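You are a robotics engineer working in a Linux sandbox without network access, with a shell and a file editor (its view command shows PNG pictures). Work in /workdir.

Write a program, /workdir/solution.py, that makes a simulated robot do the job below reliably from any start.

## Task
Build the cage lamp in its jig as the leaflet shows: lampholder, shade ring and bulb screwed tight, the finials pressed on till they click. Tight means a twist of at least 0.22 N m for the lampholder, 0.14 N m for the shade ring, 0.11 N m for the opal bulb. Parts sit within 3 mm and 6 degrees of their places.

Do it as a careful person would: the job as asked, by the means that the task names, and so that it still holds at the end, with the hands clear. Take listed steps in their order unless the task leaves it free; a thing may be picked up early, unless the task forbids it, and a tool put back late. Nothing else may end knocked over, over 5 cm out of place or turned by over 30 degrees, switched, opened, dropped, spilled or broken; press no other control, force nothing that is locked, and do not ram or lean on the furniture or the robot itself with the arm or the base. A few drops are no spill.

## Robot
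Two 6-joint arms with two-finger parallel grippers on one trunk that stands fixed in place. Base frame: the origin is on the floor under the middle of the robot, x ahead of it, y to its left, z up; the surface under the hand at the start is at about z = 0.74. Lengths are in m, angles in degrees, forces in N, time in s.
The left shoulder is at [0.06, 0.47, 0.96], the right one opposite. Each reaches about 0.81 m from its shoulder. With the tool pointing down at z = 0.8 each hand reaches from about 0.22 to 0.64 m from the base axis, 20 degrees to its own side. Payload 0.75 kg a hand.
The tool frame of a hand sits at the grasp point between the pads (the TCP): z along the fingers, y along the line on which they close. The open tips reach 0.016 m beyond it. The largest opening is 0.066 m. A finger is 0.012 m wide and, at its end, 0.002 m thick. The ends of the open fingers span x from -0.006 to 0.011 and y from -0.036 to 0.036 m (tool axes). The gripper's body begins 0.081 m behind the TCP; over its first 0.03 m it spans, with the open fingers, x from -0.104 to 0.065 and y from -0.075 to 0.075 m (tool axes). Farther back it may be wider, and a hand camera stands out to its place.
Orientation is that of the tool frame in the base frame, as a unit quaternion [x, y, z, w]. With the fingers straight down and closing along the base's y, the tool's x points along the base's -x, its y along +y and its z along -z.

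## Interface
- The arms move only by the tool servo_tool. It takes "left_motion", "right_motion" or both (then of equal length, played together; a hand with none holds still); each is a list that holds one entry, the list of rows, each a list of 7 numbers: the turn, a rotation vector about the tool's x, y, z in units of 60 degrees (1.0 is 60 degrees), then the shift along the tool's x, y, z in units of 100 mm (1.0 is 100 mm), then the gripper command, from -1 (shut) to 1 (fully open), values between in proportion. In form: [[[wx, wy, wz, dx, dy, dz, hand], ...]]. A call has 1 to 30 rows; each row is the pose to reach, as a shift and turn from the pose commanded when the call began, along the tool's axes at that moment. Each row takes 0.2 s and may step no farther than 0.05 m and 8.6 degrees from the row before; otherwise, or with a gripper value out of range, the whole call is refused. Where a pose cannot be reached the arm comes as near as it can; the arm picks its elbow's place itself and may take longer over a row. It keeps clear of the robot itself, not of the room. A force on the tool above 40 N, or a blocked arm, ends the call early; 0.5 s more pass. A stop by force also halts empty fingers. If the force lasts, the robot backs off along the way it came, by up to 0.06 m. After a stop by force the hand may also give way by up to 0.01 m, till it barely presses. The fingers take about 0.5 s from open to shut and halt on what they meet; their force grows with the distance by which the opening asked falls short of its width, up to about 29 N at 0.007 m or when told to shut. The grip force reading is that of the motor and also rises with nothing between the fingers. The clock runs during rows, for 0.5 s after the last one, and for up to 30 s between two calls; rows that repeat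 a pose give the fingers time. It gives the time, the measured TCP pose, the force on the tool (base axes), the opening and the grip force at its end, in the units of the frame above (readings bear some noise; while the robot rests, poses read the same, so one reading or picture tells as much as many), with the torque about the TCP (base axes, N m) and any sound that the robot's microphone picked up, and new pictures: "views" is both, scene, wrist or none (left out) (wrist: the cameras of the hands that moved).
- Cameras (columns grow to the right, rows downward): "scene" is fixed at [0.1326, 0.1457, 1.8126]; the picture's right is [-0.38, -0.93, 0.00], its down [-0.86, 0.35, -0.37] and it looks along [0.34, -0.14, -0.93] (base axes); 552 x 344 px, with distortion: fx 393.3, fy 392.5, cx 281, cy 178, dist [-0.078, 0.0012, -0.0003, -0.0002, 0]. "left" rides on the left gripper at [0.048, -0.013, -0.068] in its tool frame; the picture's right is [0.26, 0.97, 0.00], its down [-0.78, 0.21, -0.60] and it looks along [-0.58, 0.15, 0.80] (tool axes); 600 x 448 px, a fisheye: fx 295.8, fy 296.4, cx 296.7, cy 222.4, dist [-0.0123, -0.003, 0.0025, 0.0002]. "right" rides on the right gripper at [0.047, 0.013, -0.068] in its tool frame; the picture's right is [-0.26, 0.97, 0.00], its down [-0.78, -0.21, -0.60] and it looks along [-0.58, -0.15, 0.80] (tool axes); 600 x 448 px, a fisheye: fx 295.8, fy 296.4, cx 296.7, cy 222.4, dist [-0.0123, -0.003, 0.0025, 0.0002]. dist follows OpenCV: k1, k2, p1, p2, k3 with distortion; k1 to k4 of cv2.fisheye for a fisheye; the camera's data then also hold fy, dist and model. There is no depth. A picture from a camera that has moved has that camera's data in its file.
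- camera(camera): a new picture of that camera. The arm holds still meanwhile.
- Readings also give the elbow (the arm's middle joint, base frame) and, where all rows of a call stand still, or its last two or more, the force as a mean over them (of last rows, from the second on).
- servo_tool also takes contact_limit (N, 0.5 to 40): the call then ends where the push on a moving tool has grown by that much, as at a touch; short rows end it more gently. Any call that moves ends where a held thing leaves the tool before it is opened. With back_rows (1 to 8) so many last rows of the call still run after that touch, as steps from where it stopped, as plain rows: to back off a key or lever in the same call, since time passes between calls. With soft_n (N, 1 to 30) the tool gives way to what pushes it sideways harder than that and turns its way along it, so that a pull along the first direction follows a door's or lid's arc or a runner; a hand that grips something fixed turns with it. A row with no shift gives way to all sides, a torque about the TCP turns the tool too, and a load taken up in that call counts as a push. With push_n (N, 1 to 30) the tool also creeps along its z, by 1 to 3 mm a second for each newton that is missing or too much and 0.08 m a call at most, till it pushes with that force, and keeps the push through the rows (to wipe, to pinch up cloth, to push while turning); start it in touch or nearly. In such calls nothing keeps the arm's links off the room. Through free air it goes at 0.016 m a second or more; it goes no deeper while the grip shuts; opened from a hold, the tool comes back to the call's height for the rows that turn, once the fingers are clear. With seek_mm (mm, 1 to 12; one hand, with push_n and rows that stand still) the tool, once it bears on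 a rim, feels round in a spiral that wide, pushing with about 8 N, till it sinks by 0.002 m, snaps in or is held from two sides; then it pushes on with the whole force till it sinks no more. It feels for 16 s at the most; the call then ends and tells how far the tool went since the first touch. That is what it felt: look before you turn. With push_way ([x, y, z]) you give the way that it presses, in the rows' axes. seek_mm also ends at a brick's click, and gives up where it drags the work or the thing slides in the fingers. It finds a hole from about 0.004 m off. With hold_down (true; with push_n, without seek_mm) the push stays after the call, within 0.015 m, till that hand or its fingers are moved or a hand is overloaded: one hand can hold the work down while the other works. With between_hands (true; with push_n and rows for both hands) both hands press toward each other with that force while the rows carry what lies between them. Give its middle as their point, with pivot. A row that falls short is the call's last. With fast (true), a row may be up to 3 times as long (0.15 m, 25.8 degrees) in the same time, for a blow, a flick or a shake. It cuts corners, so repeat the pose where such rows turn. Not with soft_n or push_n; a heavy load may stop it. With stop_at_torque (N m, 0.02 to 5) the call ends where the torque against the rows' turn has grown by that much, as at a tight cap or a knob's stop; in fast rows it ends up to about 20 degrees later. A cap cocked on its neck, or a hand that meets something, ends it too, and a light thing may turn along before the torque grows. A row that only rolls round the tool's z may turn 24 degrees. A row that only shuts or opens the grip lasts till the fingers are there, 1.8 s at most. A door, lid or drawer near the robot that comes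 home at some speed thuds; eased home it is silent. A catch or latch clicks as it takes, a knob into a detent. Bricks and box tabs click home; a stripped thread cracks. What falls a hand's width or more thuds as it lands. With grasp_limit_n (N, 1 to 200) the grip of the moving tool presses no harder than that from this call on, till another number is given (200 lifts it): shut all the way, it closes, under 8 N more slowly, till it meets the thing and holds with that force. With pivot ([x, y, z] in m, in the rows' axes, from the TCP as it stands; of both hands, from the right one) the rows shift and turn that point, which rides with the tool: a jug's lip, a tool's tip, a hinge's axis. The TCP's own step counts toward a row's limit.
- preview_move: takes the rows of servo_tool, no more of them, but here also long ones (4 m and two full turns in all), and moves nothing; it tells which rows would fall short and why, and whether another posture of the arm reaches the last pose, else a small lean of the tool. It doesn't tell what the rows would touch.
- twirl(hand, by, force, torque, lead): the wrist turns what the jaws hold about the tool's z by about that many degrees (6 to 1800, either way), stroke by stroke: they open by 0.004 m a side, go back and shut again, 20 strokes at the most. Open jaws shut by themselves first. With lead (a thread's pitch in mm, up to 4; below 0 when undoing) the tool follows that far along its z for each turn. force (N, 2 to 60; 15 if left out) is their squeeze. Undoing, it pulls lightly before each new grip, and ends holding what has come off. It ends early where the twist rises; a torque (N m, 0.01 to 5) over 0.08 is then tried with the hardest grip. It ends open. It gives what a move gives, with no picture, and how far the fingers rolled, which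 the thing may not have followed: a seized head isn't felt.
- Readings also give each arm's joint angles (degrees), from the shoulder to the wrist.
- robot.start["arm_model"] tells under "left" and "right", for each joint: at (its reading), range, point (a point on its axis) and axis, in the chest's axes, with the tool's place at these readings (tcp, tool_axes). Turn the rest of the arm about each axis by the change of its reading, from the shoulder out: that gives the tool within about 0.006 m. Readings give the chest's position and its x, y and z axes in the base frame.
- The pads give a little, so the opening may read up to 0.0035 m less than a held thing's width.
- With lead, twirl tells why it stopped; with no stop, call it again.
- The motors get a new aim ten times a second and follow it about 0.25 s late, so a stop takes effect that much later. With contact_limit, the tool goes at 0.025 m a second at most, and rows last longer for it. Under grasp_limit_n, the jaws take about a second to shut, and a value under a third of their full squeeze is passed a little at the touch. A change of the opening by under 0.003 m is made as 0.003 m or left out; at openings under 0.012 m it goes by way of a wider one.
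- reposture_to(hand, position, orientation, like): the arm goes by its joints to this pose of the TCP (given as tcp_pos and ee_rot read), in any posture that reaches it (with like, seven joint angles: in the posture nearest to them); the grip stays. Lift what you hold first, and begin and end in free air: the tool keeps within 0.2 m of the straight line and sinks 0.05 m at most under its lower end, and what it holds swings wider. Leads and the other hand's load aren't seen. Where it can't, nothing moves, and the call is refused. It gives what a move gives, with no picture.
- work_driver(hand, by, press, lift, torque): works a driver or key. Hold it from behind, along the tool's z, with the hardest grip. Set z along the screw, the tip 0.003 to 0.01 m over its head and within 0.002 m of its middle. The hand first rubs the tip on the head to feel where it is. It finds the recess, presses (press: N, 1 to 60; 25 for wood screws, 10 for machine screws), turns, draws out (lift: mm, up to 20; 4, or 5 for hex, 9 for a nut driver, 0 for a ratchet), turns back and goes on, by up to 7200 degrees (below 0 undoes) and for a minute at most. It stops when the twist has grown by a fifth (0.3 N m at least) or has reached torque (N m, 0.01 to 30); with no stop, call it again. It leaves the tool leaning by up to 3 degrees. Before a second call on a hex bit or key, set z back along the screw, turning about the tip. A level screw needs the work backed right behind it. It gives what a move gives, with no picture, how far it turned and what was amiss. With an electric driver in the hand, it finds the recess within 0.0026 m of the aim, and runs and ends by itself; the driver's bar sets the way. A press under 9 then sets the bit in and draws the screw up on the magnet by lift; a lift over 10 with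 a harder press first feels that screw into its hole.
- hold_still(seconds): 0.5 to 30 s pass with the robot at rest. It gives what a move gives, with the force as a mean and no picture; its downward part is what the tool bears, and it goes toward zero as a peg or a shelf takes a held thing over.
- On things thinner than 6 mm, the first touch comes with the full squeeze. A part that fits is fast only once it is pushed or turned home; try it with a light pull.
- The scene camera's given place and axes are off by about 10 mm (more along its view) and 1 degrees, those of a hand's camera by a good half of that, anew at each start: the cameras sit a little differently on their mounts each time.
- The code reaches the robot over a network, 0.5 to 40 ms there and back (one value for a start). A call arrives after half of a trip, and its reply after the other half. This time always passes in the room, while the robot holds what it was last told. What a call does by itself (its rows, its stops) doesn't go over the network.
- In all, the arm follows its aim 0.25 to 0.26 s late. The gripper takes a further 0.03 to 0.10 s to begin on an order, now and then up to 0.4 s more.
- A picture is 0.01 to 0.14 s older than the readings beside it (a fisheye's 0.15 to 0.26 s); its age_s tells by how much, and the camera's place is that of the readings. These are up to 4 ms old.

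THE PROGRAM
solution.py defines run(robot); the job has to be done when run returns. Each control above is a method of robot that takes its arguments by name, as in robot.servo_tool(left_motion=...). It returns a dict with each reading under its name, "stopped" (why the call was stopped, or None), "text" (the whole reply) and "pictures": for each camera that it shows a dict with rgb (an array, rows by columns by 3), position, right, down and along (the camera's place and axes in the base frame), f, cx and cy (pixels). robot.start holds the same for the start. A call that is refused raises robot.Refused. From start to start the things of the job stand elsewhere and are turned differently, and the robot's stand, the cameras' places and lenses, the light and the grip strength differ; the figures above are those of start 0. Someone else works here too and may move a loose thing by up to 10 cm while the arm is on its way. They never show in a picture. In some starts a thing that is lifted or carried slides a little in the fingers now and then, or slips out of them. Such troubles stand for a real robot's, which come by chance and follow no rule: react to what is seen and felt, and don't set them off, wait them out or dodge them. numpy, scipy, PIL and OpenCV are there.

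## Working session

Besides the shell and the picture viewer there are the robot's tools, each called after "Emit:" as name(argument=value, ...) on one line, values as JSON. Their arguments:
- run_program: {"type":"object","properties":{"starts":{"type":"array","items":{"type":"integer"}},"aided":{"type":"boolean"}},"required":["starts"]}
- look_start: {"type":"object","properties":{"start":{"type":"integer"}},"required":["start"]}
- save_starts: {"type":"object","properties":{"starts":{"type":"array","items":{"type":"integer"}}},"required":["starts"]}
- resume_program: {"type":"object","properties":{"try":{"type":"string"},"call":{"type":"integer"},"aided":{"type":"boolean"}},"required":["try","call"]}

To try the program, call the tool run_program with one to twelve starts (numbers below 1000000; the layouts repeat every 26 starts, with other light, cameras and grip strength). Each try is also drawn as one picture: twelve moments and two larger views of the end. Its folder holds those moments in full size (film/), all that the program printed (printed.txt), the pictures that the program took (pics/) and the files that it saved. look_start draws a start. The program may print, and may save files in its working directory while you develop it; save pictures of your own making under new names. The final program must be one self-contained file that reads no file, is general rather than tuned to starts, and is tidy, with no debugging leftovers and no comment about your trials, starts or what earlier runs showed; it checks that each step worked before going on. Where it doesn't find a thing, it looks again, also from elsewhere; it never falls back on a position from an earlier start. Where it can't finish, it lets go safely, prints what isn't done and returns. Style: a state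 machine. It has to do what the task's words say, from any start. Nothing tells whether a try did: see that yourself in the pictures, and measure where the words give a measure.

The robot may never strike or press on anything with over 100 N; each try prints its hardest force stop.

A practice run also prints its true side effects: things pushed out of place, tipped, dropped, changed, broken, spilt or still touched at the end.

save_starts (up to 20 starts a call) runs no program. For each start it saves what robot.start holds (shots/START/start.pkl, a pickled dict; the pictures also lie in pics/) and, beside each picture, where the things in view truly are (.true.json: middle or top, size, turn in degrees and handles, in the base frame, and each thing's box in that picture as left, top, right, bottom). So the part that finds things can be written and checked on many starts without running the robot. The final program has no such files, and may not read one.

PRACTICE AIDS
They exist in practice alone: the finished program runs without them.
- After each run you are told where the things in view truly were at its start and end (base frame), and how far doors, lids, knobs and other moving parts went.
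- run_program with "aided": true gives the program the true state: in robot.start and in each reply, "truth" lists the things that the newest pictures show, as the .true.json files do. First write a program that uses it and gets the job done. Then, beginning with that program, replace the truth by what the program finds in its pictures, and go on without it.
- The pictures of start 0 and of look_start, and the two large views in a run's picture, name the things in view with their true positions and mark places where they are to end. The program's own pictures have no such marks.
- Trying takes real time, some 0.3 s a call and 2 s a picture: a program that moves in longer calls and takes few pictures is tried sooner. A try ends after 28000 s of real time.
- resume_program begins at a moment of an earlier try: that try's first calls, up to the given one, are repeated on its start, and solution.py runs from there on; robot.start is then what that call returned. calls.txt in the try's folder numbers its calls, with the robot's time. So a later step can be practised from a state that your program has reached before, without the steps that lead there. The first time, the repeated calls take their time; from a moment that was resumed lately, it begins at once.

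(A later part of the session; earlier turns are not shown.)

```bash
cd /workdir; cat src/a_head.py src/e_arm.py src/f_plan.py
```

```text
"""Builds the cage lamp in its jig, as a state machine for the two-armed robot."""
from collections import Counter, namedtuple
from contextlib import suppress
from copy import copy
from functools import cache, cached_property
from itertools import product

import cv2
import numpy as np
from scipy.spatial import cKDTree
from scipy.spatial.distance import cdist
from scipy.spatial.transform import Rotation

TABLE = 0.74
UP = np.array([0.0, 0.0, 1.0])
SIDES = {"left": -1.0, "right": 1.0}
CHANCE = np.random.default_rng(0)
rad = np.radians
norm = np.linalg.norm


class Setback(Exception):
    """A step did not come out as it should."""


class Stopped(Setback):
    """A move ended before its last row."""


class Lost(Setback):
    """A part is not where it was thought to be."""


# ---------------------------------------------------------------- geometry

def unit(v):
    return v / np.maximum(norm(v, axis=-1, keepdims=True), 1e-12)


def wrap(angle, period=2 * np.pi):
    return (angle + period / 2) % period - period / 2


def rot(axis, angle):
    """Rotation matrices about the x (0), y (1) or z (2) axis, for one angle or many."""
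    angle = np.asarray(angle, float)
    i, j = (axis + 1) % 3, (axis + 2) % 3
    m = np.zeros(angle.shape + (3, 3))
    m[..., axis, axis] = 1
    m[..., i, i] = m[..., j, j] = np.cos(angle)
    m[..., j, i] = np.sin(angle)
    m[..., i, j] = -m[..., j, i]
    return m


def turn(rotvec):
    return Rotation.from_rotvec(rotvec).as_matrix()


def rotvec(matrix):
    return Rotation.from_matrix(matrix).as_rotvec()


def pose(place=(0, 0, 0), axes=np.eye(3)):
    """The matrices of one pose or many."""
    t = np.zeros(np.broadcast_shapes(np.shape(place)[:-1], axes.shape[:-2]) + (4, 4))
    t[..., :3, :3], t[..., :3, 3], t[..., 3, 3] = axes, place, 1
    return t


def inverse(t):
    return pose(-t[:3, :3].T @ t[:3, 3], t[:3, :3].T)


def apply(t, points):
    return np.asarray(points, float) @ t[:3, :3].T + t[:3, 3]


def shifted(t, by):
    return pose(t[..., :3, 3] + by, t[..., :3, :3])


def raised(t, height):
    return shifted(t, UP * height)


def backed(t, by):
    return shifted(t, -by * t[..., :3, 2])


def turned(t, vector, about):
    """The pose t after a turn by a rotation vector about a point."""
    r = turn(vector)
    return pose(about + r @ (t[:3, 3] - about), r @ t[:3, :3])


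def between(a, b, share):
    return pose(a[:3, 3] + share * (b[:3, 3] - a[:3, 3]),
                turn(share * rotvec(b[:3, :3] @ a[:3, :3].T)) @ a[:3, :3])


def apart(a, b):
    """Distance and angle between two poses."""
    return norm(a[:3, 3] - b[:3, 3]), norm(rotvec(a[:3, :3] @ b[:3, :3].T))


def heading(v):
    return np.arctan2(v[1], v[0])


def polar(radius, angle, z=0.0):
    radius, angle, z = np.broadcast_arrays(radius, angle, z)
    return np.stack([radius * np.cos(angle), radius * np.sin(angle), z], -1)


def tool_axes(yaw, lean=0.0, roll=0.0):
    """Fingers down and leaning toward yaw, the way that the hand's camera faces."""
    return rot(2, yaw) @ rot(1, -lean) @ np.diag([-1.0, 1.0, -1.0]) @ rot(2, roll)


# -------------------------------------------------------------- kinematics

UPPER_ARM = np.array([0.05955, 0.0, 0.3])
FOREARM = 0.3
HAND = 0.2


def shoulder(side):
    return np.array([0.06, -0.47 * SIDES[side], 0.96])


def chain(side, q):
    """Elbow, wrist, TCP and tool axes for joint angles q (one set or many)."""
    s, q = SIDES[side], np.asarray(q)
    r = rot(2, s * q[..., 0]) @ rot(1, q[..., 1])
    elbow = shoulder(side) + r @ UPPER_ARM
    r = r @ rot(1, q[..., 2])
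    wrist = elbow + FOREARM * r[..., 2]
    r = r @ rot(2, s * q[..., 3]) @ rot(1, q[..., 4]) @ rot(2, s * q[..., 5])
    return elbow, wrist, wrist + HAND * r[..., 2], r


def forward(side, q):
    return pose(*chain(side, q)[2:])


def backward(side, t):
    """Joint angles for tool poses t, elbow up and wrist bent down; NaN beyond reach."""
    s = SIDES[side]
    w = t[..., :3, 3] - HAND * t[..., :3, 2] - shoulder(side)
    upper, crank = norm(UPPER_ARM), np.arctan2(UPPER_ARM[0], UPPER_ARM[2])
    cos = ((w * w).sum(-1) - upper ** 2 - FOREARM ** 2) / (2 * upper * FOREARM)
    bend = np.arccos(np.where(np.abs(cos) <= 1, cos, np.nan))
    swing = np.arctan2(w[..., 1], w[..., 0])
    rise = (np.arctan2(np.hypot(w[..., 0], w[..., 1]), w[..., 2])
            - np.arctan2(FOREARM * np.sin(bend), upper + FOREARM * cos))
    m = np.swapaxes(rot(2, swing) @ rot(1, rise + bend), -1, -2) @ t[..., :3, :3]
    return np.stack([s * swing, rise - crank, bend + crank,
                     s * np.arctan2(m[..., 1, 2], m[..., 0, 2]),
                     np.arccos(np.clip(m[..., 2, 2], -1, 1)),
                     s * np.arctan2(m[..., 2, 1], -m[..., 2, 0])], -1)


# -------------------------------------------------------------------- arms

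LOWEST, HIGHEST = rad([-150, -95, 30, -165, 12, -168]), rad([150, 69, 165, 165, 115, 168])
LEVERS = np.array([0.6, 0.6, 0.45, 0.15, 0.25, 0.12])
OPEN, STAND_OFF = 0.066, 0.05


def jacobian(side, q):
    """How the TCP's shift and turn follow from the joints."""
    place, axes = chain(side, q + 1e-6 * np.vstack([np.zeros(6), np.eye(6)]))[2:]
    return np.hstack([place[1:] - place[0], rotvec(axes[1:] @ axes[0].T)]).T / 1e-6


def travel(a, b):
    return norm((a - b) * LEVERS, axis=-1)


def opening_for(width):
    return OPEN if width > 0.045 else width + 0.018


class Arm:
    """Moves one arm. Each joint sticks until its aim leads it by the edge of a friction band,
    so aims are set ahead by that edge while it moves and in the band's middle at rest."""

    STIFFNESS = np.array([43.0, 220.0, 227.0, 60.0, 37.0, 10.0])
    BAND = rad([0.16, 0.72, 0.38, 0.22, 0.25, 0.2])
    ASTRAY = rad([1.3, 2.3, 1.6, 2, 2, 2])

    def __init__(self, cell, side):
        self.cell, self.side = cell, side
        self.linkage = Linkage(side)
        self.middle = rad([0, -1.05, -0.42, 0, 0, 0])
        self.opening, self.load, self.grip, self.held = OPEN, None, None, None
        self.q = self.aim = self.width = self.force = self.torque = None
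        self.troubles = []

    @property
    def tool(self):
        return self.linkage.tool(self.q)

    @property
    def other(self):
        return next(arm for arm in self.cell.arms if arm is not self)

    @property
    def emptied(self):
        """Whether the load has slipped out of the fingers."""
        return bool(self.load) and self.width < 0.4 * self.held

    def spheres(self, q=None, opening=None, loaded=True):
        """The arm, its hand and its load as spheres, in one posture or many."""
        q, link = self.q if q is None else q, self.linkage
        hand = hand_balls(max(self.opening, self.width) if opening is None else opening)
        if self.load and loaded:
            hand = np.vstack([hand, placed(self.grip, self.load.shape.coarse)])
        elbow, wrist, tcp, axes = chain(self.side, q + link.errors[:6])
        shares = np.linspace(0, 1, 8)[:, None]
        centres = np.concatenate([shoulder(self.side) + shares[3:] * (elbow - shoulder(self.side))[..., None, :],
                                  elbow[..., None, :] + shares * (wrist - elbow)[..., None, :],
                                  tcp[..., None, :] + hand[:, :3] @ np.swapaxes(axes, -1, -2)], -2)
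        radii = np.r_[np.full(13, 0.045), hand[:, 3]]
        return np.concatenate([apply(link.foot(), centres), np.broadcast_to(radii[:, None], centres.shape[:-1] + (1,))], -1)

    def strain(self, q):
        """How awkward postures are: infinite out of range, and higher near those that have led to trouble."""
        excess = np.stack([(q[..., 1] - rad(60)) / rad(8), (rad(60) - q[..., 2]) / rad(22), (rad(35) - q[..., 4]) / rad(20)])
        cost = ((np.maximum(excess, 0) ** 2).sum(0) + (q[..., 3] / rad(110)) ** 2 + (q[..., 5] / rad(150)) ** 4
                + sum(1.5 * np.exp(-(travel(q, trouble) / 0.08) ** 2) for trouble in self.troubles))
        return np.where(((q > LOWEST) & (q < HIGHEST)).all(-1), cost, np.inf)

    def joints(self, tools):
        path = self.linkage.joints(np.array(tools))
        if not np.isfinite(path).all():
            raise Setback(f"the {self.side} arm cannot reach a pose")
        return path

    def before(self, tools, share=1.0):
        """Poses in front of grips: drawn back along the fingers, or partly upward where that would straighten the wrist."""
        straight = (self.linkage.joints(backed(tools, STAND_OFF))[..., 4] < rad(16)) & (np.abs(tools[..., 2, 1]) < 0.2)
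        return np.where(straight[..., None, None], raised(backed(tools, 0.015 * share), 0.04 * share), backed(tools, STAND_OFF * share))

    def read(self, reply):
        self.q = backward(self.side, told_pose(reply, self.side))
        self.width = reply[self.side + "_width"]
        self.force, self.torque = (np.array(reply[self.side + key]) for key in ("_ft_force", "_torque"))
        if self.load:
            self.load.place = self.tool @ self.grip

    def led(self, q, steps=0.0):
        """The aims for postures that are reached by the given steps of the joints."""
        burden = rad([0, 0.8, 0, 0, 0, 0]) * np.clip(np.sin(q[..., 1:2]) - 0.33, -0.3, None)
        return q + self.middle - burden + (self.BAND + burden) * np.clip(steps / rad(0.01), -1, 1)

    def take_aim(self):
        """Puts the commanded pose, which no reading tells, at a known place."""
        self.aim = self.led(np.clip(self.q, LOWEST, HIGHEST))
        t = forward(self.side, self.aim)
        with suppress(self.cell.robot.Refused):
            self.cell.call("reposture_to", hand=self.side, position=t[:3, 3].tolist(),
                           orientation=Rotation.from_matrix(t[:3, :3]).as_quat().tolist(),
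                           like=np.insert(np.degrees(self.aim), 2, 0).tolist())

    def halt(self, reason):
        self.take_aim()
        raise Stopped(f"the {self.side} arm {reason}")

    def play(self, aims, **options):
        """Runs through joint aims, one a row."""
        steps = []
        for before, aim in zip([self.aim] + list(aims), aims):
            far, wide = apart(forward(self.side, before), forward(self.side, aim))
            count = int(max(far / 0.047, wide / rad(8.2))) + 1
            steps += list(np.linspace(before, aim, count + 1)[1:])
        for part in np.array_split(np.array(steps), -(-len(steps) // 30)):
            origin = inverse(forward(self.side, self.aim))
            moves = [origin @ forward(self.side, aim) for aim in part]
            rows = [np.r_[rotvec(t[:3, :3]) / rad(60), t[:3, 3] / 0.1, 2 * self.opening / OPEN - 1].tolist() for t in moves]
            reply = self.cell.call("servo_tool", **{self.side + "_motion": [rows]}, **options)
            self.aim = part[-1]
            if self.emptied:
                self.halt(f"lost the {self.load.name}")
            if reply["stopped"]:
                self.halt(reply["stopped"])
            if "out of reach" in reply["text"]:
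                self.troubles.append(self.q)
                self.halt("fell short of a pose")

    def aims_along(self, path, pace):
        """Aims that lead the arm along a path of joint angles at up to pace metres a row."""
        length = np.r_[0, np.cumsum(norm(np.diff(path, axis=0) * [0.55, 0.55, 0.4, 0.25, 0.3, 0.25], axis=1))]
        shares = np.linspace(0, 1, int(1.2 * length[-1] / pace) + 2)
        shares -= 0.5 * np.sin(2 * np.pi * shares) / (2 * np.pi)
        points = np.array([np.interp(shares * length[-1], length, column) for column in np.transpose(path)]).T
        aims = list(self.led(points[1:], np.diff(points, axis=0)))
        return aims + aims[-1:] * 2

    def follow(self, path, pace):
        self.play(self.aims_along(np.vstack([self.q, path]), pace) + [self.led(path[-1])])

    def slide(self, target, pace=0.015):
        """Moves the tool in a straight line."""
        far, wide = apart(self.tool, target)
        shares = np.linspace(0, 1, int(far / 0.01 + wide / 0.1) + 2)[1:]
        self.follow(self.joints([between(self.tool, target, share) for share in shares]), pace)

    def arrive(self, goal):
        """Checks a move through free air, and shifts the bands' middles by a part of what it fell short."""
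        if (np.abs(goal - self.q) > self.ASTRAY).any():
            self.halt("did not get to its goal")
        self.middle = self.middle + np.clip(goal - self.q, -self.BAND, self.BAND) * [0.05, 0.3, 0.2, 0.05, 0.1, 0.05]

    def settle(self, target, point):
        """Moves the tool to a pose through free air, until a point that rides with it is in place."""
        for _ in range(3):
            self.slide(target)
            self.arrive(self.joints(target))
            off = apply(self.tool @ inverse(target), point) - point
            if norm(off[:2]) < 0.0015 and abs(off[2]) < 0.002:
                break

    def move_fingers(self, opening):
        self.opening = opening
        for _ in range(2):
            with suppress(Stopped):
                return self.play([self.aim], grasp_limit_n=200)

    def take(self, thing, grip):
        self.load, self.grip, self.held = thing, grip, self.width
        thing.place = self.tool @ grip

    def slack(self):
        """The ways that the load may have swung or slid between the pads."""
        axes = self.tool[:3, :3]
        return np.hstack([swings(self.load, self.tool[:3, 3], axes, (3, 2, 1.5) if self.load.name == "hoop" else (1.2, 3.5, 1.5)),
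                          np.vstack([axes * (0.002, 0.0015, 0.002), np.zeros((3, 3))])])

    def let_go(self, width):
        """Opens the fingers from a thing of that width and draws them back."""
        self.load = None
        self.move_fingers(opening_for(width))
        self.slide(self.before(self.tool), 0.02)

    def bear(self, tools, force, **options):
        """Leads the tool through poses, one a row, while it bears down with a force."""
        path = self.joints(tools)
        push = -force * jacobian(self.side, self.q)[2] / self.STIFFNESS
        self.play(list(self.led(path, np.diff(np.vstack([self.q, path]), axis=0)) + push), **options)

    def press(self, force):
        """Bears straight down with a force beyond the shoulder's friction, and eases off again."""
        push = -force * jacobian(self.side, self.q)[2] / self.STIFFNESS
        self.play([self.led(self.q, share * np.eye(6)[1]) + share * push for share in (0.3, 0.6, 0.8, 1, 1, 1, 1, 0.6, 0.3, 0)])

    def stab(self, tool, point, way, tilt):
        """Lifts the load off a rim, tips it about a point of it so that its edge toward way dips, sets it
        down a little short and pushes it on along way."""
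        tool = turned(tool, tilt * np.cross(UP, way), point)
        off = self.joints(raised(self.tool, 0.003 + max((tool - self.tool)[2, 3], 0)))
        path = self.joints([shifted(tool, height * UP + slide * way)
                            for height, slide in ((0.004, -0.0012), (-0.0015, -0.0012), (-0.006, 0.0015))])
        self.play(self.aims_along([self.q, off, path[0]], 0.007) + self.aims_along(path, 0.004) + [self.led(path[-1])])

    def rock(self, tool, point, way, stroke, tilt):
        """Tips the load about a point so that its edge toward way dips, draws it along way from
        stroke[0] to stroke[1] until that edge meets a wall, and rights it there."""
        def at(slide, share, height=0.0):
            return shifted(turned(tool, share * tilt * np.cross(UP, way), point), slide * way + height * UP)

        self.slide(at(stroke[0], 1, 0.003), 0.01)
        self.bear([at(stroke[0], 1, 0.001), at(stroke[0], 1)] + [at(slide, 1) for slide in np.linspace(*stroke, 7)]
                  + [at(stroke[1], share) for share in (0.7, 0.4, 0.1, -0.2, -0.2)]
                  + [at(stroke[1] * share, 0, -0.001) for share in (0.6, 0.3, 0)], 3.5)
# ---------------------------------------------------------------- planning

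class Obstacles:
    """A floor, the robot's slab and a set of spheres, to keep other spheres away from."""

    SIGHT = 0.035

    def __init__(self, spheres, floor=TABLE):
        self.floor = floor
        sizes = BEAD * 1.5 ** np.ceil(np.log(np.maximum(spheres[:, 3] / BEAD, 1)) / np.log(1.5) - 0.2)
        self.groups = [(cKDTree(spheres[sizes == size, :3], leafsize=32, balanced_tree=False),
                        spheres[sizes == size, 3].max()) for size in np.unique(sizes)]

    def gaps(self, spheres, headroom=1.0):
        """The room around each sphere; of its height over the floor only one part in headroom counts."""
        centres, radii = spheres[..., :3], spheres[..., 3]
        gaps = np.minimum((centres[..., 2] - self.floor - radii) / headroom, self.SIGHT)
        gaps = np.minimum(gaps, norm(np.maximum(centres[..., ::2] - SLAB, 0), axis=-1) - radii)
        for tree, size in self.groups:
            reach = radii + size + self.SIGHT
            near = ((centres > tree.mins - reach[..., None]) & (centres < tree.maxes + reach[..., None])).all(-1)
            for batch in (near & (radii < 0.01), near & (radii >= 0.01)):
                if batch.any():
                    found = tree.query(centres[batch], eps=0.05, distance_upper_bound=reach[batch].max())[0]
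                    gaps[batch] = np.minimum(gaps[batch], found - size - radii[batch])
        return gaps

    def crowding(self, spheres):
        """A cost for each set of a hand's spheres: infinite if any of them has too little room."""
        radii = spheres[..., 3]
        room = self.gaps(spheres) - 0.0005 - 0.3 * np.minimum(radii, 0.025)
        cost = 2 * (np.clip(1 - room / np.minimum(0.02, 2 * radii), 0, 1) ** 2 * np.where(radii > 0.005, 1, 0.4)).max(-1)
        return np.where(room.min(-1) > 0, cost, np.inf)


def clearance(one, other):
    """The least gap between two sets of spheres."""
    return (cdist(one[:, :3], other[:, :3]) - one[:, 3:] - other[:, 3]).min()


def shortest(lengths):
    """The shortest way from node 0 to node 1."""
    total, after = lengths[:, 1].copy(), np.ones(len(lengths), int)
    total[1] = 0
    for _ in range(5):
        ways = lengths + total
        better = ways.min(1) < total
        total, after = np.where(better, ways.min(1), total), np.where(better, ways.argmin(1), after)
    path = [0]
    while path[-1] != 1:
        path.append(after[path[-1]])
    return path


def route(arm, goal, obstacles, margin=0.022):
    """A short path of postures to the goal that keeps a margin, less so next to its ends."""
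    def gaps(postures):
        return obstacles.gaps(arm.spheres(postures), headroom=3)

    def clear(a, b):
        path = np.linspace(a, b, int(travel(a, b) / 0.012) + 3)[1:-1]
        for part in (path[2::5], np.delete(path, np.s_[2::5], 0)):
            need = np.minimum((spare + 4 * margin * travel(part[:, None], ends)[..., None]).min(1), margin)
            if (gaps(part) < need).any():
                return False
        return True

    ends = np.array([arm.q, goal])
    spare = gaps(ends) - 0.002
    if clear(*ends):
        return ends[1:]
    tools = [arm.linkage.tool(q) for q in ends]
    for count in (30, 200):
        stops = [raised(backed(t, back), height) for t in tools
                 for height, back in ((0.04, 0), (0.09, 0), (0.16, 0), (0.24, 0), (0, 0.06), (0.06, 0.06), (0.12, 0.12))]
        stops += [shifted(t, by) for t in tools for by in CHANCE.normal([0, 0, 0.06], 0.05, (count // 3, 3))]
        for share in CHANCE.uniform(-0.1, 1.1, count):
            t = shifted(between(*tools, share), CHANCE.normal([-0.04, 0, 0.1], 0.09))
            stops.append(turned(t, CHANCE.normal(0, 0.3, 3), t[:3, 3]))
        nodes = arm.linkage.joints(np.array(stops))
        mixes = nodes[CHANCE.integers(len(nodes), size=(2, count))]
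        nodes = np.vstack([nodes, np.hstack([mixes[0, :, :3], ends[CHANCE.integers(2, size=count), 3:]]), mixes.mean(0)])
        nodes = nodes[np.isfinite(arm.strain(nodes))]
        nodes = np.vstack([ends, nodes[gaps(nodes).min(-1) > margin]])
        lengths, passed = travel(nodes[:, None], nodes) + 0.03, set()
        for _ in range(2 * count + 40):
            path = shortest(lengths)
            for i, j in zip(path, path[1:]):
                if (i, j) not in passed and not clear(nodes[i], nodes[j]):
                    lengths[i, j] = lengths[j, i] = 1e3
                    lengths[[i, j]] += 0.02
                    break
                passed.add((i, j))
            else:
                return nodes[path[1:]]
    return None


def viewpoints(arm, points, obstacles, screens, far=0.15, dip=rad(28), beside=()):
    """Postures from which the arm's camera sees the points past the screens, best first and each
    with its cost. They look from other sides than the views beside."""
    count, centre = 2500, points.mean(0)
    lens = arm.linkage.lens()
    yaws, dips = CHANCE.uniform(-np.pi, np.pi, count), CHANCE.uniform(rad(8), rad(85), count)
    eyes = centre - far * CHANCE.uniform(1, 1.9, (count, 1)) * polar(np.cos(dips), yaws, -np.sin(dips))
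    axes = tool_axes(yaws + CHANCE.normal(0, 0.25, count), np.pi / 2 - dips - CHANCE.uniform(0.1, 0.85, count))
    tools = np.concatenate([arm.tool[None], pose(eyes - axes @ lens[:3, 3], axes)])
    postures = np.vstack([arm.q, arm.linkage.joints(tools[1:])])
    cameras = tools @ lens
    sight = centre - cameras[:, :3, 3]
    costs = (0.4 * arm.strain(postures) + 1.2 * np.abs(np.log(norm(sight, axis=1) / far)) + 0.8 * travel(postures, arm.q)
             + 1.5 * (np.arcsin(-unit(sight)[:, 2]) - dip) ** 2 + 2 * (1 - (unit(sight) * cameras[:, :3, 2]).sum(1)))
    costs += 1.2 * np.max([(unit(sight[:, :2]) @ unit((centre - view.eye)[:2])) ** 2 for view in beside], 0, initial=0)
    costs[0] -= 0.3
    order = np.argsort(np.nan_to_num(costs, nan=np.inf))[:min(400, np.isfinite(costs).sum())]
    order = order[obstacles.gaps(arm.spheres(postures[order], OPEN), headroom=1.5).min(-1) > 0.02][:100]
    for k in order:
        rays = unit(apply(inverse(cameras[k]), points))
        lost = hidden(cameras[k, :3, 3], points, np.vstack([screens, placed(tools[k], fingers(OPEN))]), 0.008)
        costs[k] += 4 * (lost | (rays[:, 2] < 0.55) | (np.abs(rays[:, 1]) > 0.65)).mean()
    return [(costs[k], postures[k]) for k in sorted(order, key=costs.__getitem__)]


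class Grips:
    """The ways to hold a kind of thing, as tool poses in its frame: a row for each style,
    and in it a copy for each turn that leaves the thing looking the same."""

    PAD = 0.003
    ANGLES = rad(np.r_[np.arange(-180, 180, 12), np.outer((1, -1), (30, 40, 44, 52, 56)).ravel()])

    def __init__(self, shape, turns, pinches):
        own = cKDTree(shape.beads)
        styles = []
        for point, axis, width, depth, cost in pinches:
            across = unit(np.array(axis, float))
            down = unit(across * across[2] - UP)
            hand = hand_balls(opening_for(width / 1000))
            for angle in self.ANGLES:
                along = turn(across * angle) @ down
                axes = np.c_[np.cross(across, along), across, along]
                t = pose(np.array(point) / 1000 - axes @ [self.PAD, 0, depth / 1000], axes)
                way_in = np.vstack([placed(backed(t, back), hand) for back in np.linspace(0, STAND_OFF, 6)])
                shut = placed(t, fingers(width / 1000))
                if ((own.query(way_in[:, :3])[0] > BEAD + 1.15 * way_in[:, 3]).all()
                        and (own.query(shut[:, :3])[0] > 0.0005 + shut[:, 3]).all()):
                    styles.append((t, width / 1000, cost))
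        poses, self.widths, self.costs = (np.array(column) for column in zip(*styles))
        self.turns = pose(axes=rot(2, 2 * np.pi * np.arange(turns) / turns))
        self.poses = self.turns @ poses[:, None]

    def including(self, hold, width):
        """These grips and one more style."""
        more = copy(self)
        more.poses = np.concatenate([self.poses, [self.turns @ hold]])
        more.widths, more.costs = np.r_[self.widths, width], np.r_[self.costs, 0]
        return more

    def costs_at(self, arm, place, lift, obstacles):
        """What it costs the arm to take the thing from a place or to leave it there, with each grip,
        if the thing has to rise by lift to come free."""
        tools = place @ self.poses
        stages = [tools, arm.before(tools), raised(tools, lift), arm.before(tools, 0.5)]
        postures = arm.linkage.joints(np.array(stages))
        costs = arm.strain(postures).max(0) + self.costs[:, None] / 2
        costs[(np.ptp(postures, axis=0) > 1.5).any(-1)] = np.inf
        for width in np.unique(self.widths):
            crowding = np.zeros(costs.shape)
            for stage in postures:
                chosen = np.isfinite(costs + crowding) & (self.widths == width)[:, None]
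                spheres = arm.spheres(stage[chosen], opening_for(width), loaded=False)
                crowding[chosen] = np.maximum(crowding[chosen], obstacles.crowding(spheres))
            costs += crowding
        return costs
```

```bash
cd /workdir; cat src/g_parts.py src/i_carry.py
```

```text
# ------------------------------------------------------------------- parts

def round_pinches(width, *levels, yaws=(0,)):
    """Pinches across a round thing; a level is a height, a depth in the fingers and a cost."""
    return [((0, 0, height), polar(1, rad(yaw)), width, depth, cost) for height, depth, cost in levels for yaw in yaws]


def rib_pinches():
    """Pinches across a rib, the better the nearer to its foot; those with the very tips are for one that lies."""
    pinches = []
    for piece, share, depth, cost in ((1, 0.5, 5, 0), (2, 0.15, 5, 0.2), (2, 0.45, 5, 0.3), (2, 0.75, 5, 0.5), (3, 0.3, 5, 0.7),
                                      (3, 0.75, 5, 1), (4, 0.6, 5, 1.3), (1, 0.4, 13.5, 2.5), (2, 0.2, 13.5, 2.5)):
        start, end = RIB_PATH[piece:piece + 2]
        for axis, width in ((np.cross(end - start, (0, 1, 0)), 5), (np.array([0, 1, 0]), 4))[:1 if depth > 10 else 2]:
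            pinches += [(start + share * (end - start), sign * axis, width, depth, cost) for sign in (1, -1)]
    return pinches


# For each kind of part: how many turns about its axis leave it looking the same, and where it is pinched.
HOLDS = {
    "cord grip": (6, round_pinches(14, (52, 3, 0), (68, 3, 0.6), yaws=(30,))),
    "collar": (24, round_pinches(54, (9, 10, 0), (11, 11, 0.3))),
    "hub": (6, round_pinches(29, (34, 10, 0), (36, 11, 0.5), yaws=(0, 15, 30, 45))),
    "lampholder": (24, round_pinches(38, (38, 4, 0), (28, 6, 0.2))),
    "sleeve": (24, round_pinches(44, (32, 4, 0))),
    "shade ring": (24, round_pinches(54, (7, 12, 0), (9, 12, 0.5))),
    "bulb": (24, round_pinches(51, (75, 2, 0)) + round_pinches(26, (13, 8, 1), (7, 10, 1.5))),
    "rib": (1, rib_pinches()),
    "hoop": (6, [(polar(76.3, rad(at), 2.5), polar(sign, rad(at)), 9, 8, abs(at - 30) / 40)
                 for at in (20, 30, 40) for sign in (1, -1)]),
    "finial": (24, round_pinches(15, (7, 12, 0), (9, 12.5, 0.5))),
}
RIB_HOMES = [pose((0.0198, 0.165 + 0.05 * k, 0.026), rot(1, rad(2.85))) for k in range(6)]
GRIP_HOME, BULB_HOME = pose((0.105, -0.195, 0.004)), pose((0.105, -0.381, 0.004))
RAISED = [box(-60, 60, -60, 60, 0, 33), box(70, 140, -420, -160, 0, 26), box(-10, 50, 135, 445, 0, 26),
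          box(-165, 35, -395, -305, 0, 14)]
NOTHING = np.zeros((0, 4))

# Shares of a thing's outline that the pictures must show: to find it, and to find it again close by.
SURE, LIKELY = 0.5, 0.38


def resting(name, shift):
    """The freedom of a thing that lies loose."""
    if name in ("hoop", "rib", "cord grip", "bulb"):
        return freedom(shift, 2, 5, 0.001)
    return freedom(shift, spin=7)


def seated(thing):
    """The freedom of a part on its seat."""
    if thing.name == "rib":
        return np.hstack([swings(thing, thing.place[:3, 3], thing.place[:3, :3], (1, 1.5, 2.5)), freedom(0.0005, lift=0.001)])
    return freedom(0.001, 1.5, 3, 0.002)


def symmetry(name):
    return HOLDS[name][0] if name in HOLDS else 1


@cache
def shape_of(name):
    return SHAPES[name]()


@cache
def grips_of(name):
    return Grips(shape_of(name), *HOLDS[name])


class Thing:
    def __init__(self, name, place=None):
        self.name, self.place = name, place
        self.round = symmetry(name) > 6
        self.seat = None

    @property
    def shape(self):
        return shape_of(self.name)

    @property
    def grips(self):
        return grips_of(self.name)

    @property
    def middle(self):
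        return apply(self.place, self.shape.middle)

    def spheres(self, place=None):
        beads = apply(self.place if place is None else place, self.shape.beads)
        return np.c_[beads, np.full(len(beads), self.shape.bead)]
# ------------------------------------------------------------------ carries

HOVER, LIFT = 0.012, 0.035


def level(millimetres, yaw=0.0, radius=0.0):
    return pose(polar(radius / 1000, yaw, millimetres / 1000), rot(2, yaw))


# The leaflet's steps: the part, the thing that takes it, its poses on that thing (far ones first), and the heights
# over such a pose at which it has to get past a rim.
ASSEMBLY = {
    "cord grip": ("jig", [level(12)], (21,)),
    "collar": ("cord grip", [level(30)], (68, 55)),
    "hub": ("cord grip", [level(46)], (52, 39)),
    "lampholder": ("cord grip", [level(86)], (12,)),
    "sleeve": ("lampholder", [level(-14)], (70,)),
    "shade ring": ("lampholder", [level(36)], (20,)),
    "bulb": ("lampholder", [level(30)], (26,)),
    "rib": ("hub", [level(26, rad(yaw), 40) for yaw in (30, -30, 90, -90, 150, -150)], (21.4,)),
    "hoop": ("hub", [level(195.2, rad(30))], (14,)),
    "finial": ("rib", [level(175.3, 0, 35.7)], (9.2,)),
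}
KIT = Counter({name: 6 if name in ("rib", "finial") else 1 for name in ASSEMBLY})
PEGS, LIGHT = ("cord grip", "bulb", "rib"), ("rib", "hoop", "finial")
PIN = np.array([0.0357, 0, 0.1845])

# The twist given to each thread lies well over what counts as tight, and under that of the thread below it.
Thread = namedtuple("Thread", "twist turns travel")
THREADS = {"lampholder": Thread(0.65, 4.05, 0.006), "shade ring": Thread(0.35, 3.25, 0.0065), "bulb": Thread(0.28, 3, 0.011)}


class Seat:
    """A place for a part: on a base, or with none on the table or in the air."""

    def __init__(self, offset, base=None, rims=(0,)):
        self.offset, self.base, self.rims = offset, base, np.array(rims) / 1000
        self.entry = self.rims[0]

    @property
    def place(self):
        return self.base.place @ self.offset if self.base else self.offset

    @property
    def axis(self):
        return self.base.place[:3, 2] if self.base else UP


def seats_for(name, fitted):
    """The seats for a kind of part on the things fitted so far that are still empty."""
    base_name, offsets, rims = ASSEMBLY[name]
    return [Seat(offset, base, rims) for base in fitted if base.name == base_name for offset in offsets
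            if not any(t.seat and t.seat.base is base and np.array_equal(t.seat.offset, offset) for t in fitted)]


def finished_lamp(jig):
    things = [jig]
    for name in ASSEMBLY:
        things += [Thing(name, seat.place) for seat in seats_for(name, things)]
    return things[1:]


class Carry:
    """An arm takes a thing with a copy of one style of grip and leaves it at a seat with another copy."""

    def __init__(self, cost, arm, thing, grips, style, take, seat, leave):
        self.cost, self.arm, self.thing, self.seat = cost, arm, thing, seat
        self.hold, self.width = grips.poses[style, take], grips.widths[style]
        self.turn = grips.turns[leave] @ inverse(grips.turns[take])

    @property
    def goal(self):
        return self.seat.place @ self.turn

    @property
    def height(self):
        """How far the thing is over its seat; of the hoop, its highest eye."""
        slant = 0.076 * norm(np.cross(self.thing.place[:3, 2], self.seat.axis)) if self.thing.name == "hoop" else 0
        return (self.thing.place - self.goal)[:3, 3] @ self.seat.axis + slant

    @property
    def offset(self):
        """How far the thing is beside its seat."""
        return norm((self.thing.place - self.goal)[:2, 3])

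    @property
    def at_seat(self):
        """Whether the thing is on its way down to a seat on the lamp."""
        return bool(self.seat.base) and self.offset < 0.02 and self.height > -0.02

    def tool(self, height):
        """The pose of the tool at which its load is a height over its seat."""
        return shifted(self.goal @ inverse(self.arm.grip), height * self.seat.axis)

    def landmarks(self, ribs=()):
        """Points of the thing and of its base that a view should show, most of them near where the two meet."""
        points = np.vstack([apply(part.place, part.shape.points) for part in (self.thing, *(ribs or [self.seat.base]))])
        mouths = [apply(rib.place, PIN) for rib in ribs] or [apply(self.goal, self.seat.entry * UP)]
        order = np.argsort(norm(points[:, None] - mouths, axis=-1).min(1))
        return points[order[np.int32(np.linspace(0, 1, 70, endpoint=False) ** 3 * len(points))]]

    def aim_at_pins(self, ribs):
        """Shifts and turns the hoop's goal so that its eyes, which are long outward, fit the pins best."""
        x, y, _ = apply(inverse(self.goal), [apply(rib.place, PIN) for rib in ribs]).T
        radii, angles = np.hypot(x, y), np.arctan2(y, x)
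        slopes = np.vstack([np.c_[-np.sin(angles), np.cos(angles), radii], np.c_[np.cos(angles), np.sin(angles), 0 * radii]])
        x, y, spin = np.linalg.lstsq(slopes, np.r_[wrap(angles, rad(60)) * radii, radii - radii.mean()], rcond=None)[0]
        self.turn = self.turn @ pose((x, y, 0), rot(2, spin))

    def past(self, rim):
        return self.height < rim - 0.003

    def try_rim(self, rim, attempt, failures):
        """One go at lowering the thing past a rim: straight down at first, then with slanting
        stabs and, where the grip bears it, with rocking."""
        arm, name, mouth = self.arm, self.thing.name, apply(self.goal, rim * UP)
        if self.height > rim + 0.006:
            arm.slide(self.tool(rim + 0.003), 0.01)
            arm.arrive(arm.joints(self.tool(rim + 0.003)))
        if not attempt:
            return arm.slide(self.tool(rim - 0.006), 0.004)
        outward, sign = heading(mouth - shoulder(arm.side)), 1 if name in PEGS else -1
        twist = (0, 1, -1, -1, 1)[attempt - 1] * (0 if self.thing.round else 0.5 if name in LIGHT else 2)
        tool = shifted(turned(self.tool(rim), rad(twist) * UP, mouth), polar(0.0003 * min(failures, 3), 2.4 * attempt + failures))
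        if attempt < 3 or name in LIGHT:
            way = polar(1, outward + rad(40) * (-1) ** (attempt + failures))
            arm.stab(tool, mouth, way, 0 if name in ("hoop", "finial") else sign * rad(4))
        else:
            stroke = sign * np.array([-0.0025, 0.003 + 0.02 * (mouth[2] - TABLE - 0.033)])
            arm.rock(tool, mouth, polar(1, outward + rad(130 * (attempt - 3) + 50 * failures)), stroke, rad(4))

    def ease_down(self, step):
        """Lowers the thing toward its seat in steps, for as long as it follows."""
        before = np.inf
        while 0.0015 < self.height < before - 0.004:
            before = self.height
            self.arm.slide(self.tool(max(before - step, -0.004)), 0.006)

    def sink_to(self, height):
        """Pushes the thing down, harder each time, until it is felt at that height over its seat."""
        for beyond in (0.004, 0.009, 0.016):
            self.arm.slide(self.tool(height - beyond), 0.008)
            if self.height < height + 0.0035:
                return True
        return False


def strokes(costs):
    """For each copy of a grip, how many clockwise steps to further copies stay possible."""
    possible = [np.isfinite(np.roll(costs, k, 1)) for k in range(costs.shape[1] // 2 + 1)]
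    return np.cumprod(possible, 0)[1:].sum(0)


def cheapest(plans):
    return min(filter(None, plans), key=lambda carries: carries[0].cost, default=[])


class Carrier:
    """Plans the carries that bring one of some like things to a seat. A held thing starts with the grip that it has.
    A plan is a list of carries, of which the first bears the whole cost, and it is empty if there is no way."""

    EASY, DETOUR = 2.4, 1.6

    def __init__(self, cell, things):
        self.cell, self.things, self.name, self.grips = cell, things, things[0].name, things[0].grips
        holder = cell.holder
        if holder:
            self.grips = self.grips.including(inverse(holder.grip), holder.held)
            self.takes = {(holder, holder.load): np.full(self.grips.poses.shape[:2], np.inf)}
            self.takes[holder, holder.load][-1, 0] = 0
        else:
            self.takes = {key: costs for thing in things for key, costs in self.take_costs(thing, thing.place).items()}
        self.obstacles = Obstacles(cell.spheres(things if len(things) == 1 else ()))

    def take_costs(self, thing, place):
        obstacles = Obstacles(self.cell.spheres([thing]))
        return {(arm, thing): self.grips.costs_at(arm, place, self.cell.lift_for(thing), obstacles) for arm in self.cell.arms}

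    def leave_costs(self, seat):
        leaves = {}
        for arm in self.cell.arms:
            costs = self.grips.costs_at(arm, seat.place, seat.entry + HOVER, self.obstacles)
            if seat.base and self.name in THREADS:
                steps = strokes(costs)
                costs = np.where(steps >= 2, costs + np.clip(2 - steps / 4, 0, 2), np.inf)
            leaves[arm] = costs + 0.8 * (1 + (seat.place @ self.grips.poses)[..., 2, 2])
        return leaves

    def direct(self, takes, seat, leaves):
        plans = []
        for (arm, thing), costs in takes.items():
            totals = costs.min(1) + leaves[arm].min(1)
            style = totals.argmin()
            if np.isfinite(totals[style]):
                plans.append([Carry(totals[style], arm, thing, self.grips, style, costs[style].argmin(),
                                    seat, leaves[arm][style].argmin())])
        return cheapest(plans)

    def aside(self):
        """Plans that leave the thing resting on free spots of the table: upright, if it stands at all."""
        thing, poses = self.things[0], list(rests(self.name))
        poses = poses[:1] if poses[0][2, 2] == 1 else [pose(axes=rot(2, yaw)) @ rest for rest in poses for yaw in SIXTHS]
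        clutter = Obstacles(self.cell.spheres([thing]), 0)
        for spot in self.cell.free_spots(min(thing.shape.radius, 0.06))[:15:3]:
            seats = [Seat(spot @ rest) for rest in poses if clutter.gaps(thing.spheres(spot @ rest)).min() > 0.02]
            plan = cheapest(self.direct(self.takes, seat, self.leave_costs(seat)) for seat in seats)
            if plan:
                yield plan

    def by_table(self, seat, leaves):
        """A carry to a spot on the table from which the thing can be taken in a better way."""
        for first, in self.aside():
            takes = self.take_costs(first.thing, first.goal)
            then = self.direct(takes, seat, leaves) or self.by_hand(takes, seat, leaves)
            if then:
                first.cost += then[0].cost + self.DETOUR
                return [first]
        return []

    def by_hand(self, takes, seat, leaves):
        """Two carries that meet in the air, where one hand takes the thing from the other."""
        grips, shape = self.grips, self.things[0].shape
        axes = Rotation.random(2500, random_state=CHANCE).as_matrix()
        places = pose(CHANCE.normal([0.3, 0, 1.03], [0.06, 0.12, 0.05], (2500, 3)) - axes @ shape.middle, axes)
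        obstacles = Obstacles(self.cell.spheres(self.things))

        def postures(arm, style, turn_, at):
            tools = at @ grips.poses[style, turn_]
            return arm.linkage.joints(np.array([tools, backed(tools, STAND_OFF)]))

        @cache
        def strains(arm, style, turn_):
            return arm.strain(postures(arm, style, turn_, places)).max(0) + 0.15 * (1 - axes[:, 2, 2])

        @cache
        def hand(style, turn_):
            hold, opening = grips.poses[style, turn_], opening_for(grips.widths[style])
            return np.vstack([placed(backed(hold, back), hand_balls(opening)) for back in (0, STAND_OFF / 2, STAND_OFF)])

        def best_styles(costs, most):
            return [(costs[style].min(), style, costs[style].argmin()) for style in np.argsort(costs.min(1))[:most]
                    if np.isfinite(costs[style].min())]

        pairs = [(first + second + (strains(giver, style, take) + strains(giver.other, next_style, turn_)).min(),
                  first + second + self.DETOUR, giver, thing, (style, take), (next_style, turn_), leave)
                 for (giver, thing), costs in takes.items() for first, style, take in best_styles(costs, 240 // len(takes))
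                 for second, next_style, leave in best_styles(leaves[giver.other], 50) for turn_ in range(0, len(grips.turns), 3)]
        for least, cost, giver, thing, one, two, leave in sorted(pairs, key=lambda pair: pair[0])[:1500]:
            if np.isinf(least) or clearance(hand(*one), hand(*two)) < 0.008:
                continue
            costs = strains(giver, *one) + strains(giver.other, *two)
            for k in np.argsort(costs)[:min(6, np.isfinite(costs).sum())]:
                giving, taking = (arm.spheres(postures(arm, *grip, places[k]), OPEN, loaded=False).reshape(-1, 4)
                                  for arm, grip in ((giver, one), (giver.other, two)))
                if (obstacles.gaps(np.vstack([giving, taking, thing.spheres(places[k])]), headroom=3).min() > 0.03
                        and min(clearance(giving, taking[taking[:, 3] > 0.04]), clearance(taking, giving[giving[:, 3] > 0.04])) > 0.02):
                    return [Carry(cost + costs[k] / 2, giver, thing, grips, *one, Seat(places[k]), one[1]),
                            Carry(0, giver.other, thing, grips, *two, seat, leave)]
        return []

    def plan(self, seat):
        leaves = self.leave_costs(seat)
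        plan = self.direct(self.takes, seat, leaves)
        if plan and plan[0].cost < self.EASY:
            return plan
        if self.name in PEGS:
            return cheapest([plan, self.by_hand(self.takes, seat, leaves)]) or self.by_table(seat, leaves)
        return cheapest([plan, self.by_table(seat, leaves)])


class Turner:
    """Turns a part on its thread, stroke by stroke, with the grip that allows the longest strokes."""

    STEP, FREE = rad(15), 0.1

    def __init__(self, cell, thing, seat, turns):
        self.thing, self.seat, self.thread = thing, seat, THREADS[thing.name]
        grips, obstacles, options = thing.grips, Obstacles(cell.spheres([thing])), []
        for arm in cell.arms:
            costs = grips.costs_at(arm, seat.place, 0, obstacles)
            steps = strokes(np.where(costs < 3.5, costs, np.inf))
            merits = np.minimum(steps, 10) - 0.3 * costs - 3 * grips.costs[:, None] - 8 * (1 + grips.poses[..., 2, 2])
            merits[steps < 2] = -np.inf
            best = np.unravel_index(merits.argmax(), merits.shape)
            options.append((merits[best] + (arm.load is thing), arm, grips.poses[best], grips.widths[best[0]], steps[best]))
        _, self.arm, self.hold, self.width, self.steps = max(options, key=lambda option: option[0])
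        self.turns, self.idle, self.twist = turns, [0.15], 0.0

    @property
    def place(self):
        return self.seat.place @ pose(max(1 - self.turns / self.thread.turns, 0) * self.thread.travel * UP)

    def tool(self, step):
        return self.place @ pose(axes=rot(2, -step * self.STEP)) @ self.hold

    def sweep(self, first, last):
        return [self.tool(step) for step in np.linspace(first, last, int(2 * abs(last - first)) + 2)[1:]]

    def stroke(self):
        """One clockwise stroke: fast while the part runs free, then in small steps while its twist is
        measured against the reading of free strokes. Ends open, and tells whether the part is tight."""
        arm, wanted, step = self.arm, self.thread.twist, 0.0
        arm.move_fingers(0)
        if abs(arm.width - self.width) > 0.007:
            raise Setback(f"the fingers missed the {self.thing.name}")
        before = self.twist
        if before <= self.FREE:
            try:
                arm.bear(self.sweep(0, self.steps), 3, stop_at_torque=0.08)
                step = self.steps
                self.idle.append(arm.torque[2])
            except Stopped:
                off = arm.tool[:3, :3] @ self.tool(0)[:3, :3].T
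                step = np.clip(wrap(-heading(off[:, 0]) - 1.5) + 1.5, 0, None) / self.STEP
        while step < self.steps and self.twist < wanted:
            step += max(0.1, (wanted - self.twist) / 1.5)
            arm.bear([self.tool(step)], 3)
            self.twist = arm.torque[2] - max(np.median(self.idle), 0.1)
        self.turns += step * self.STEP / (2 * np.pi)
        arm.move_fingers(opening_for(self.width))
        tight = self.twist >= wanted or min(before, self.twist) > 0.6 * wanted
        if not tight:
            arm.bear(self.sweep(step, 0), 0)
        return tight
```

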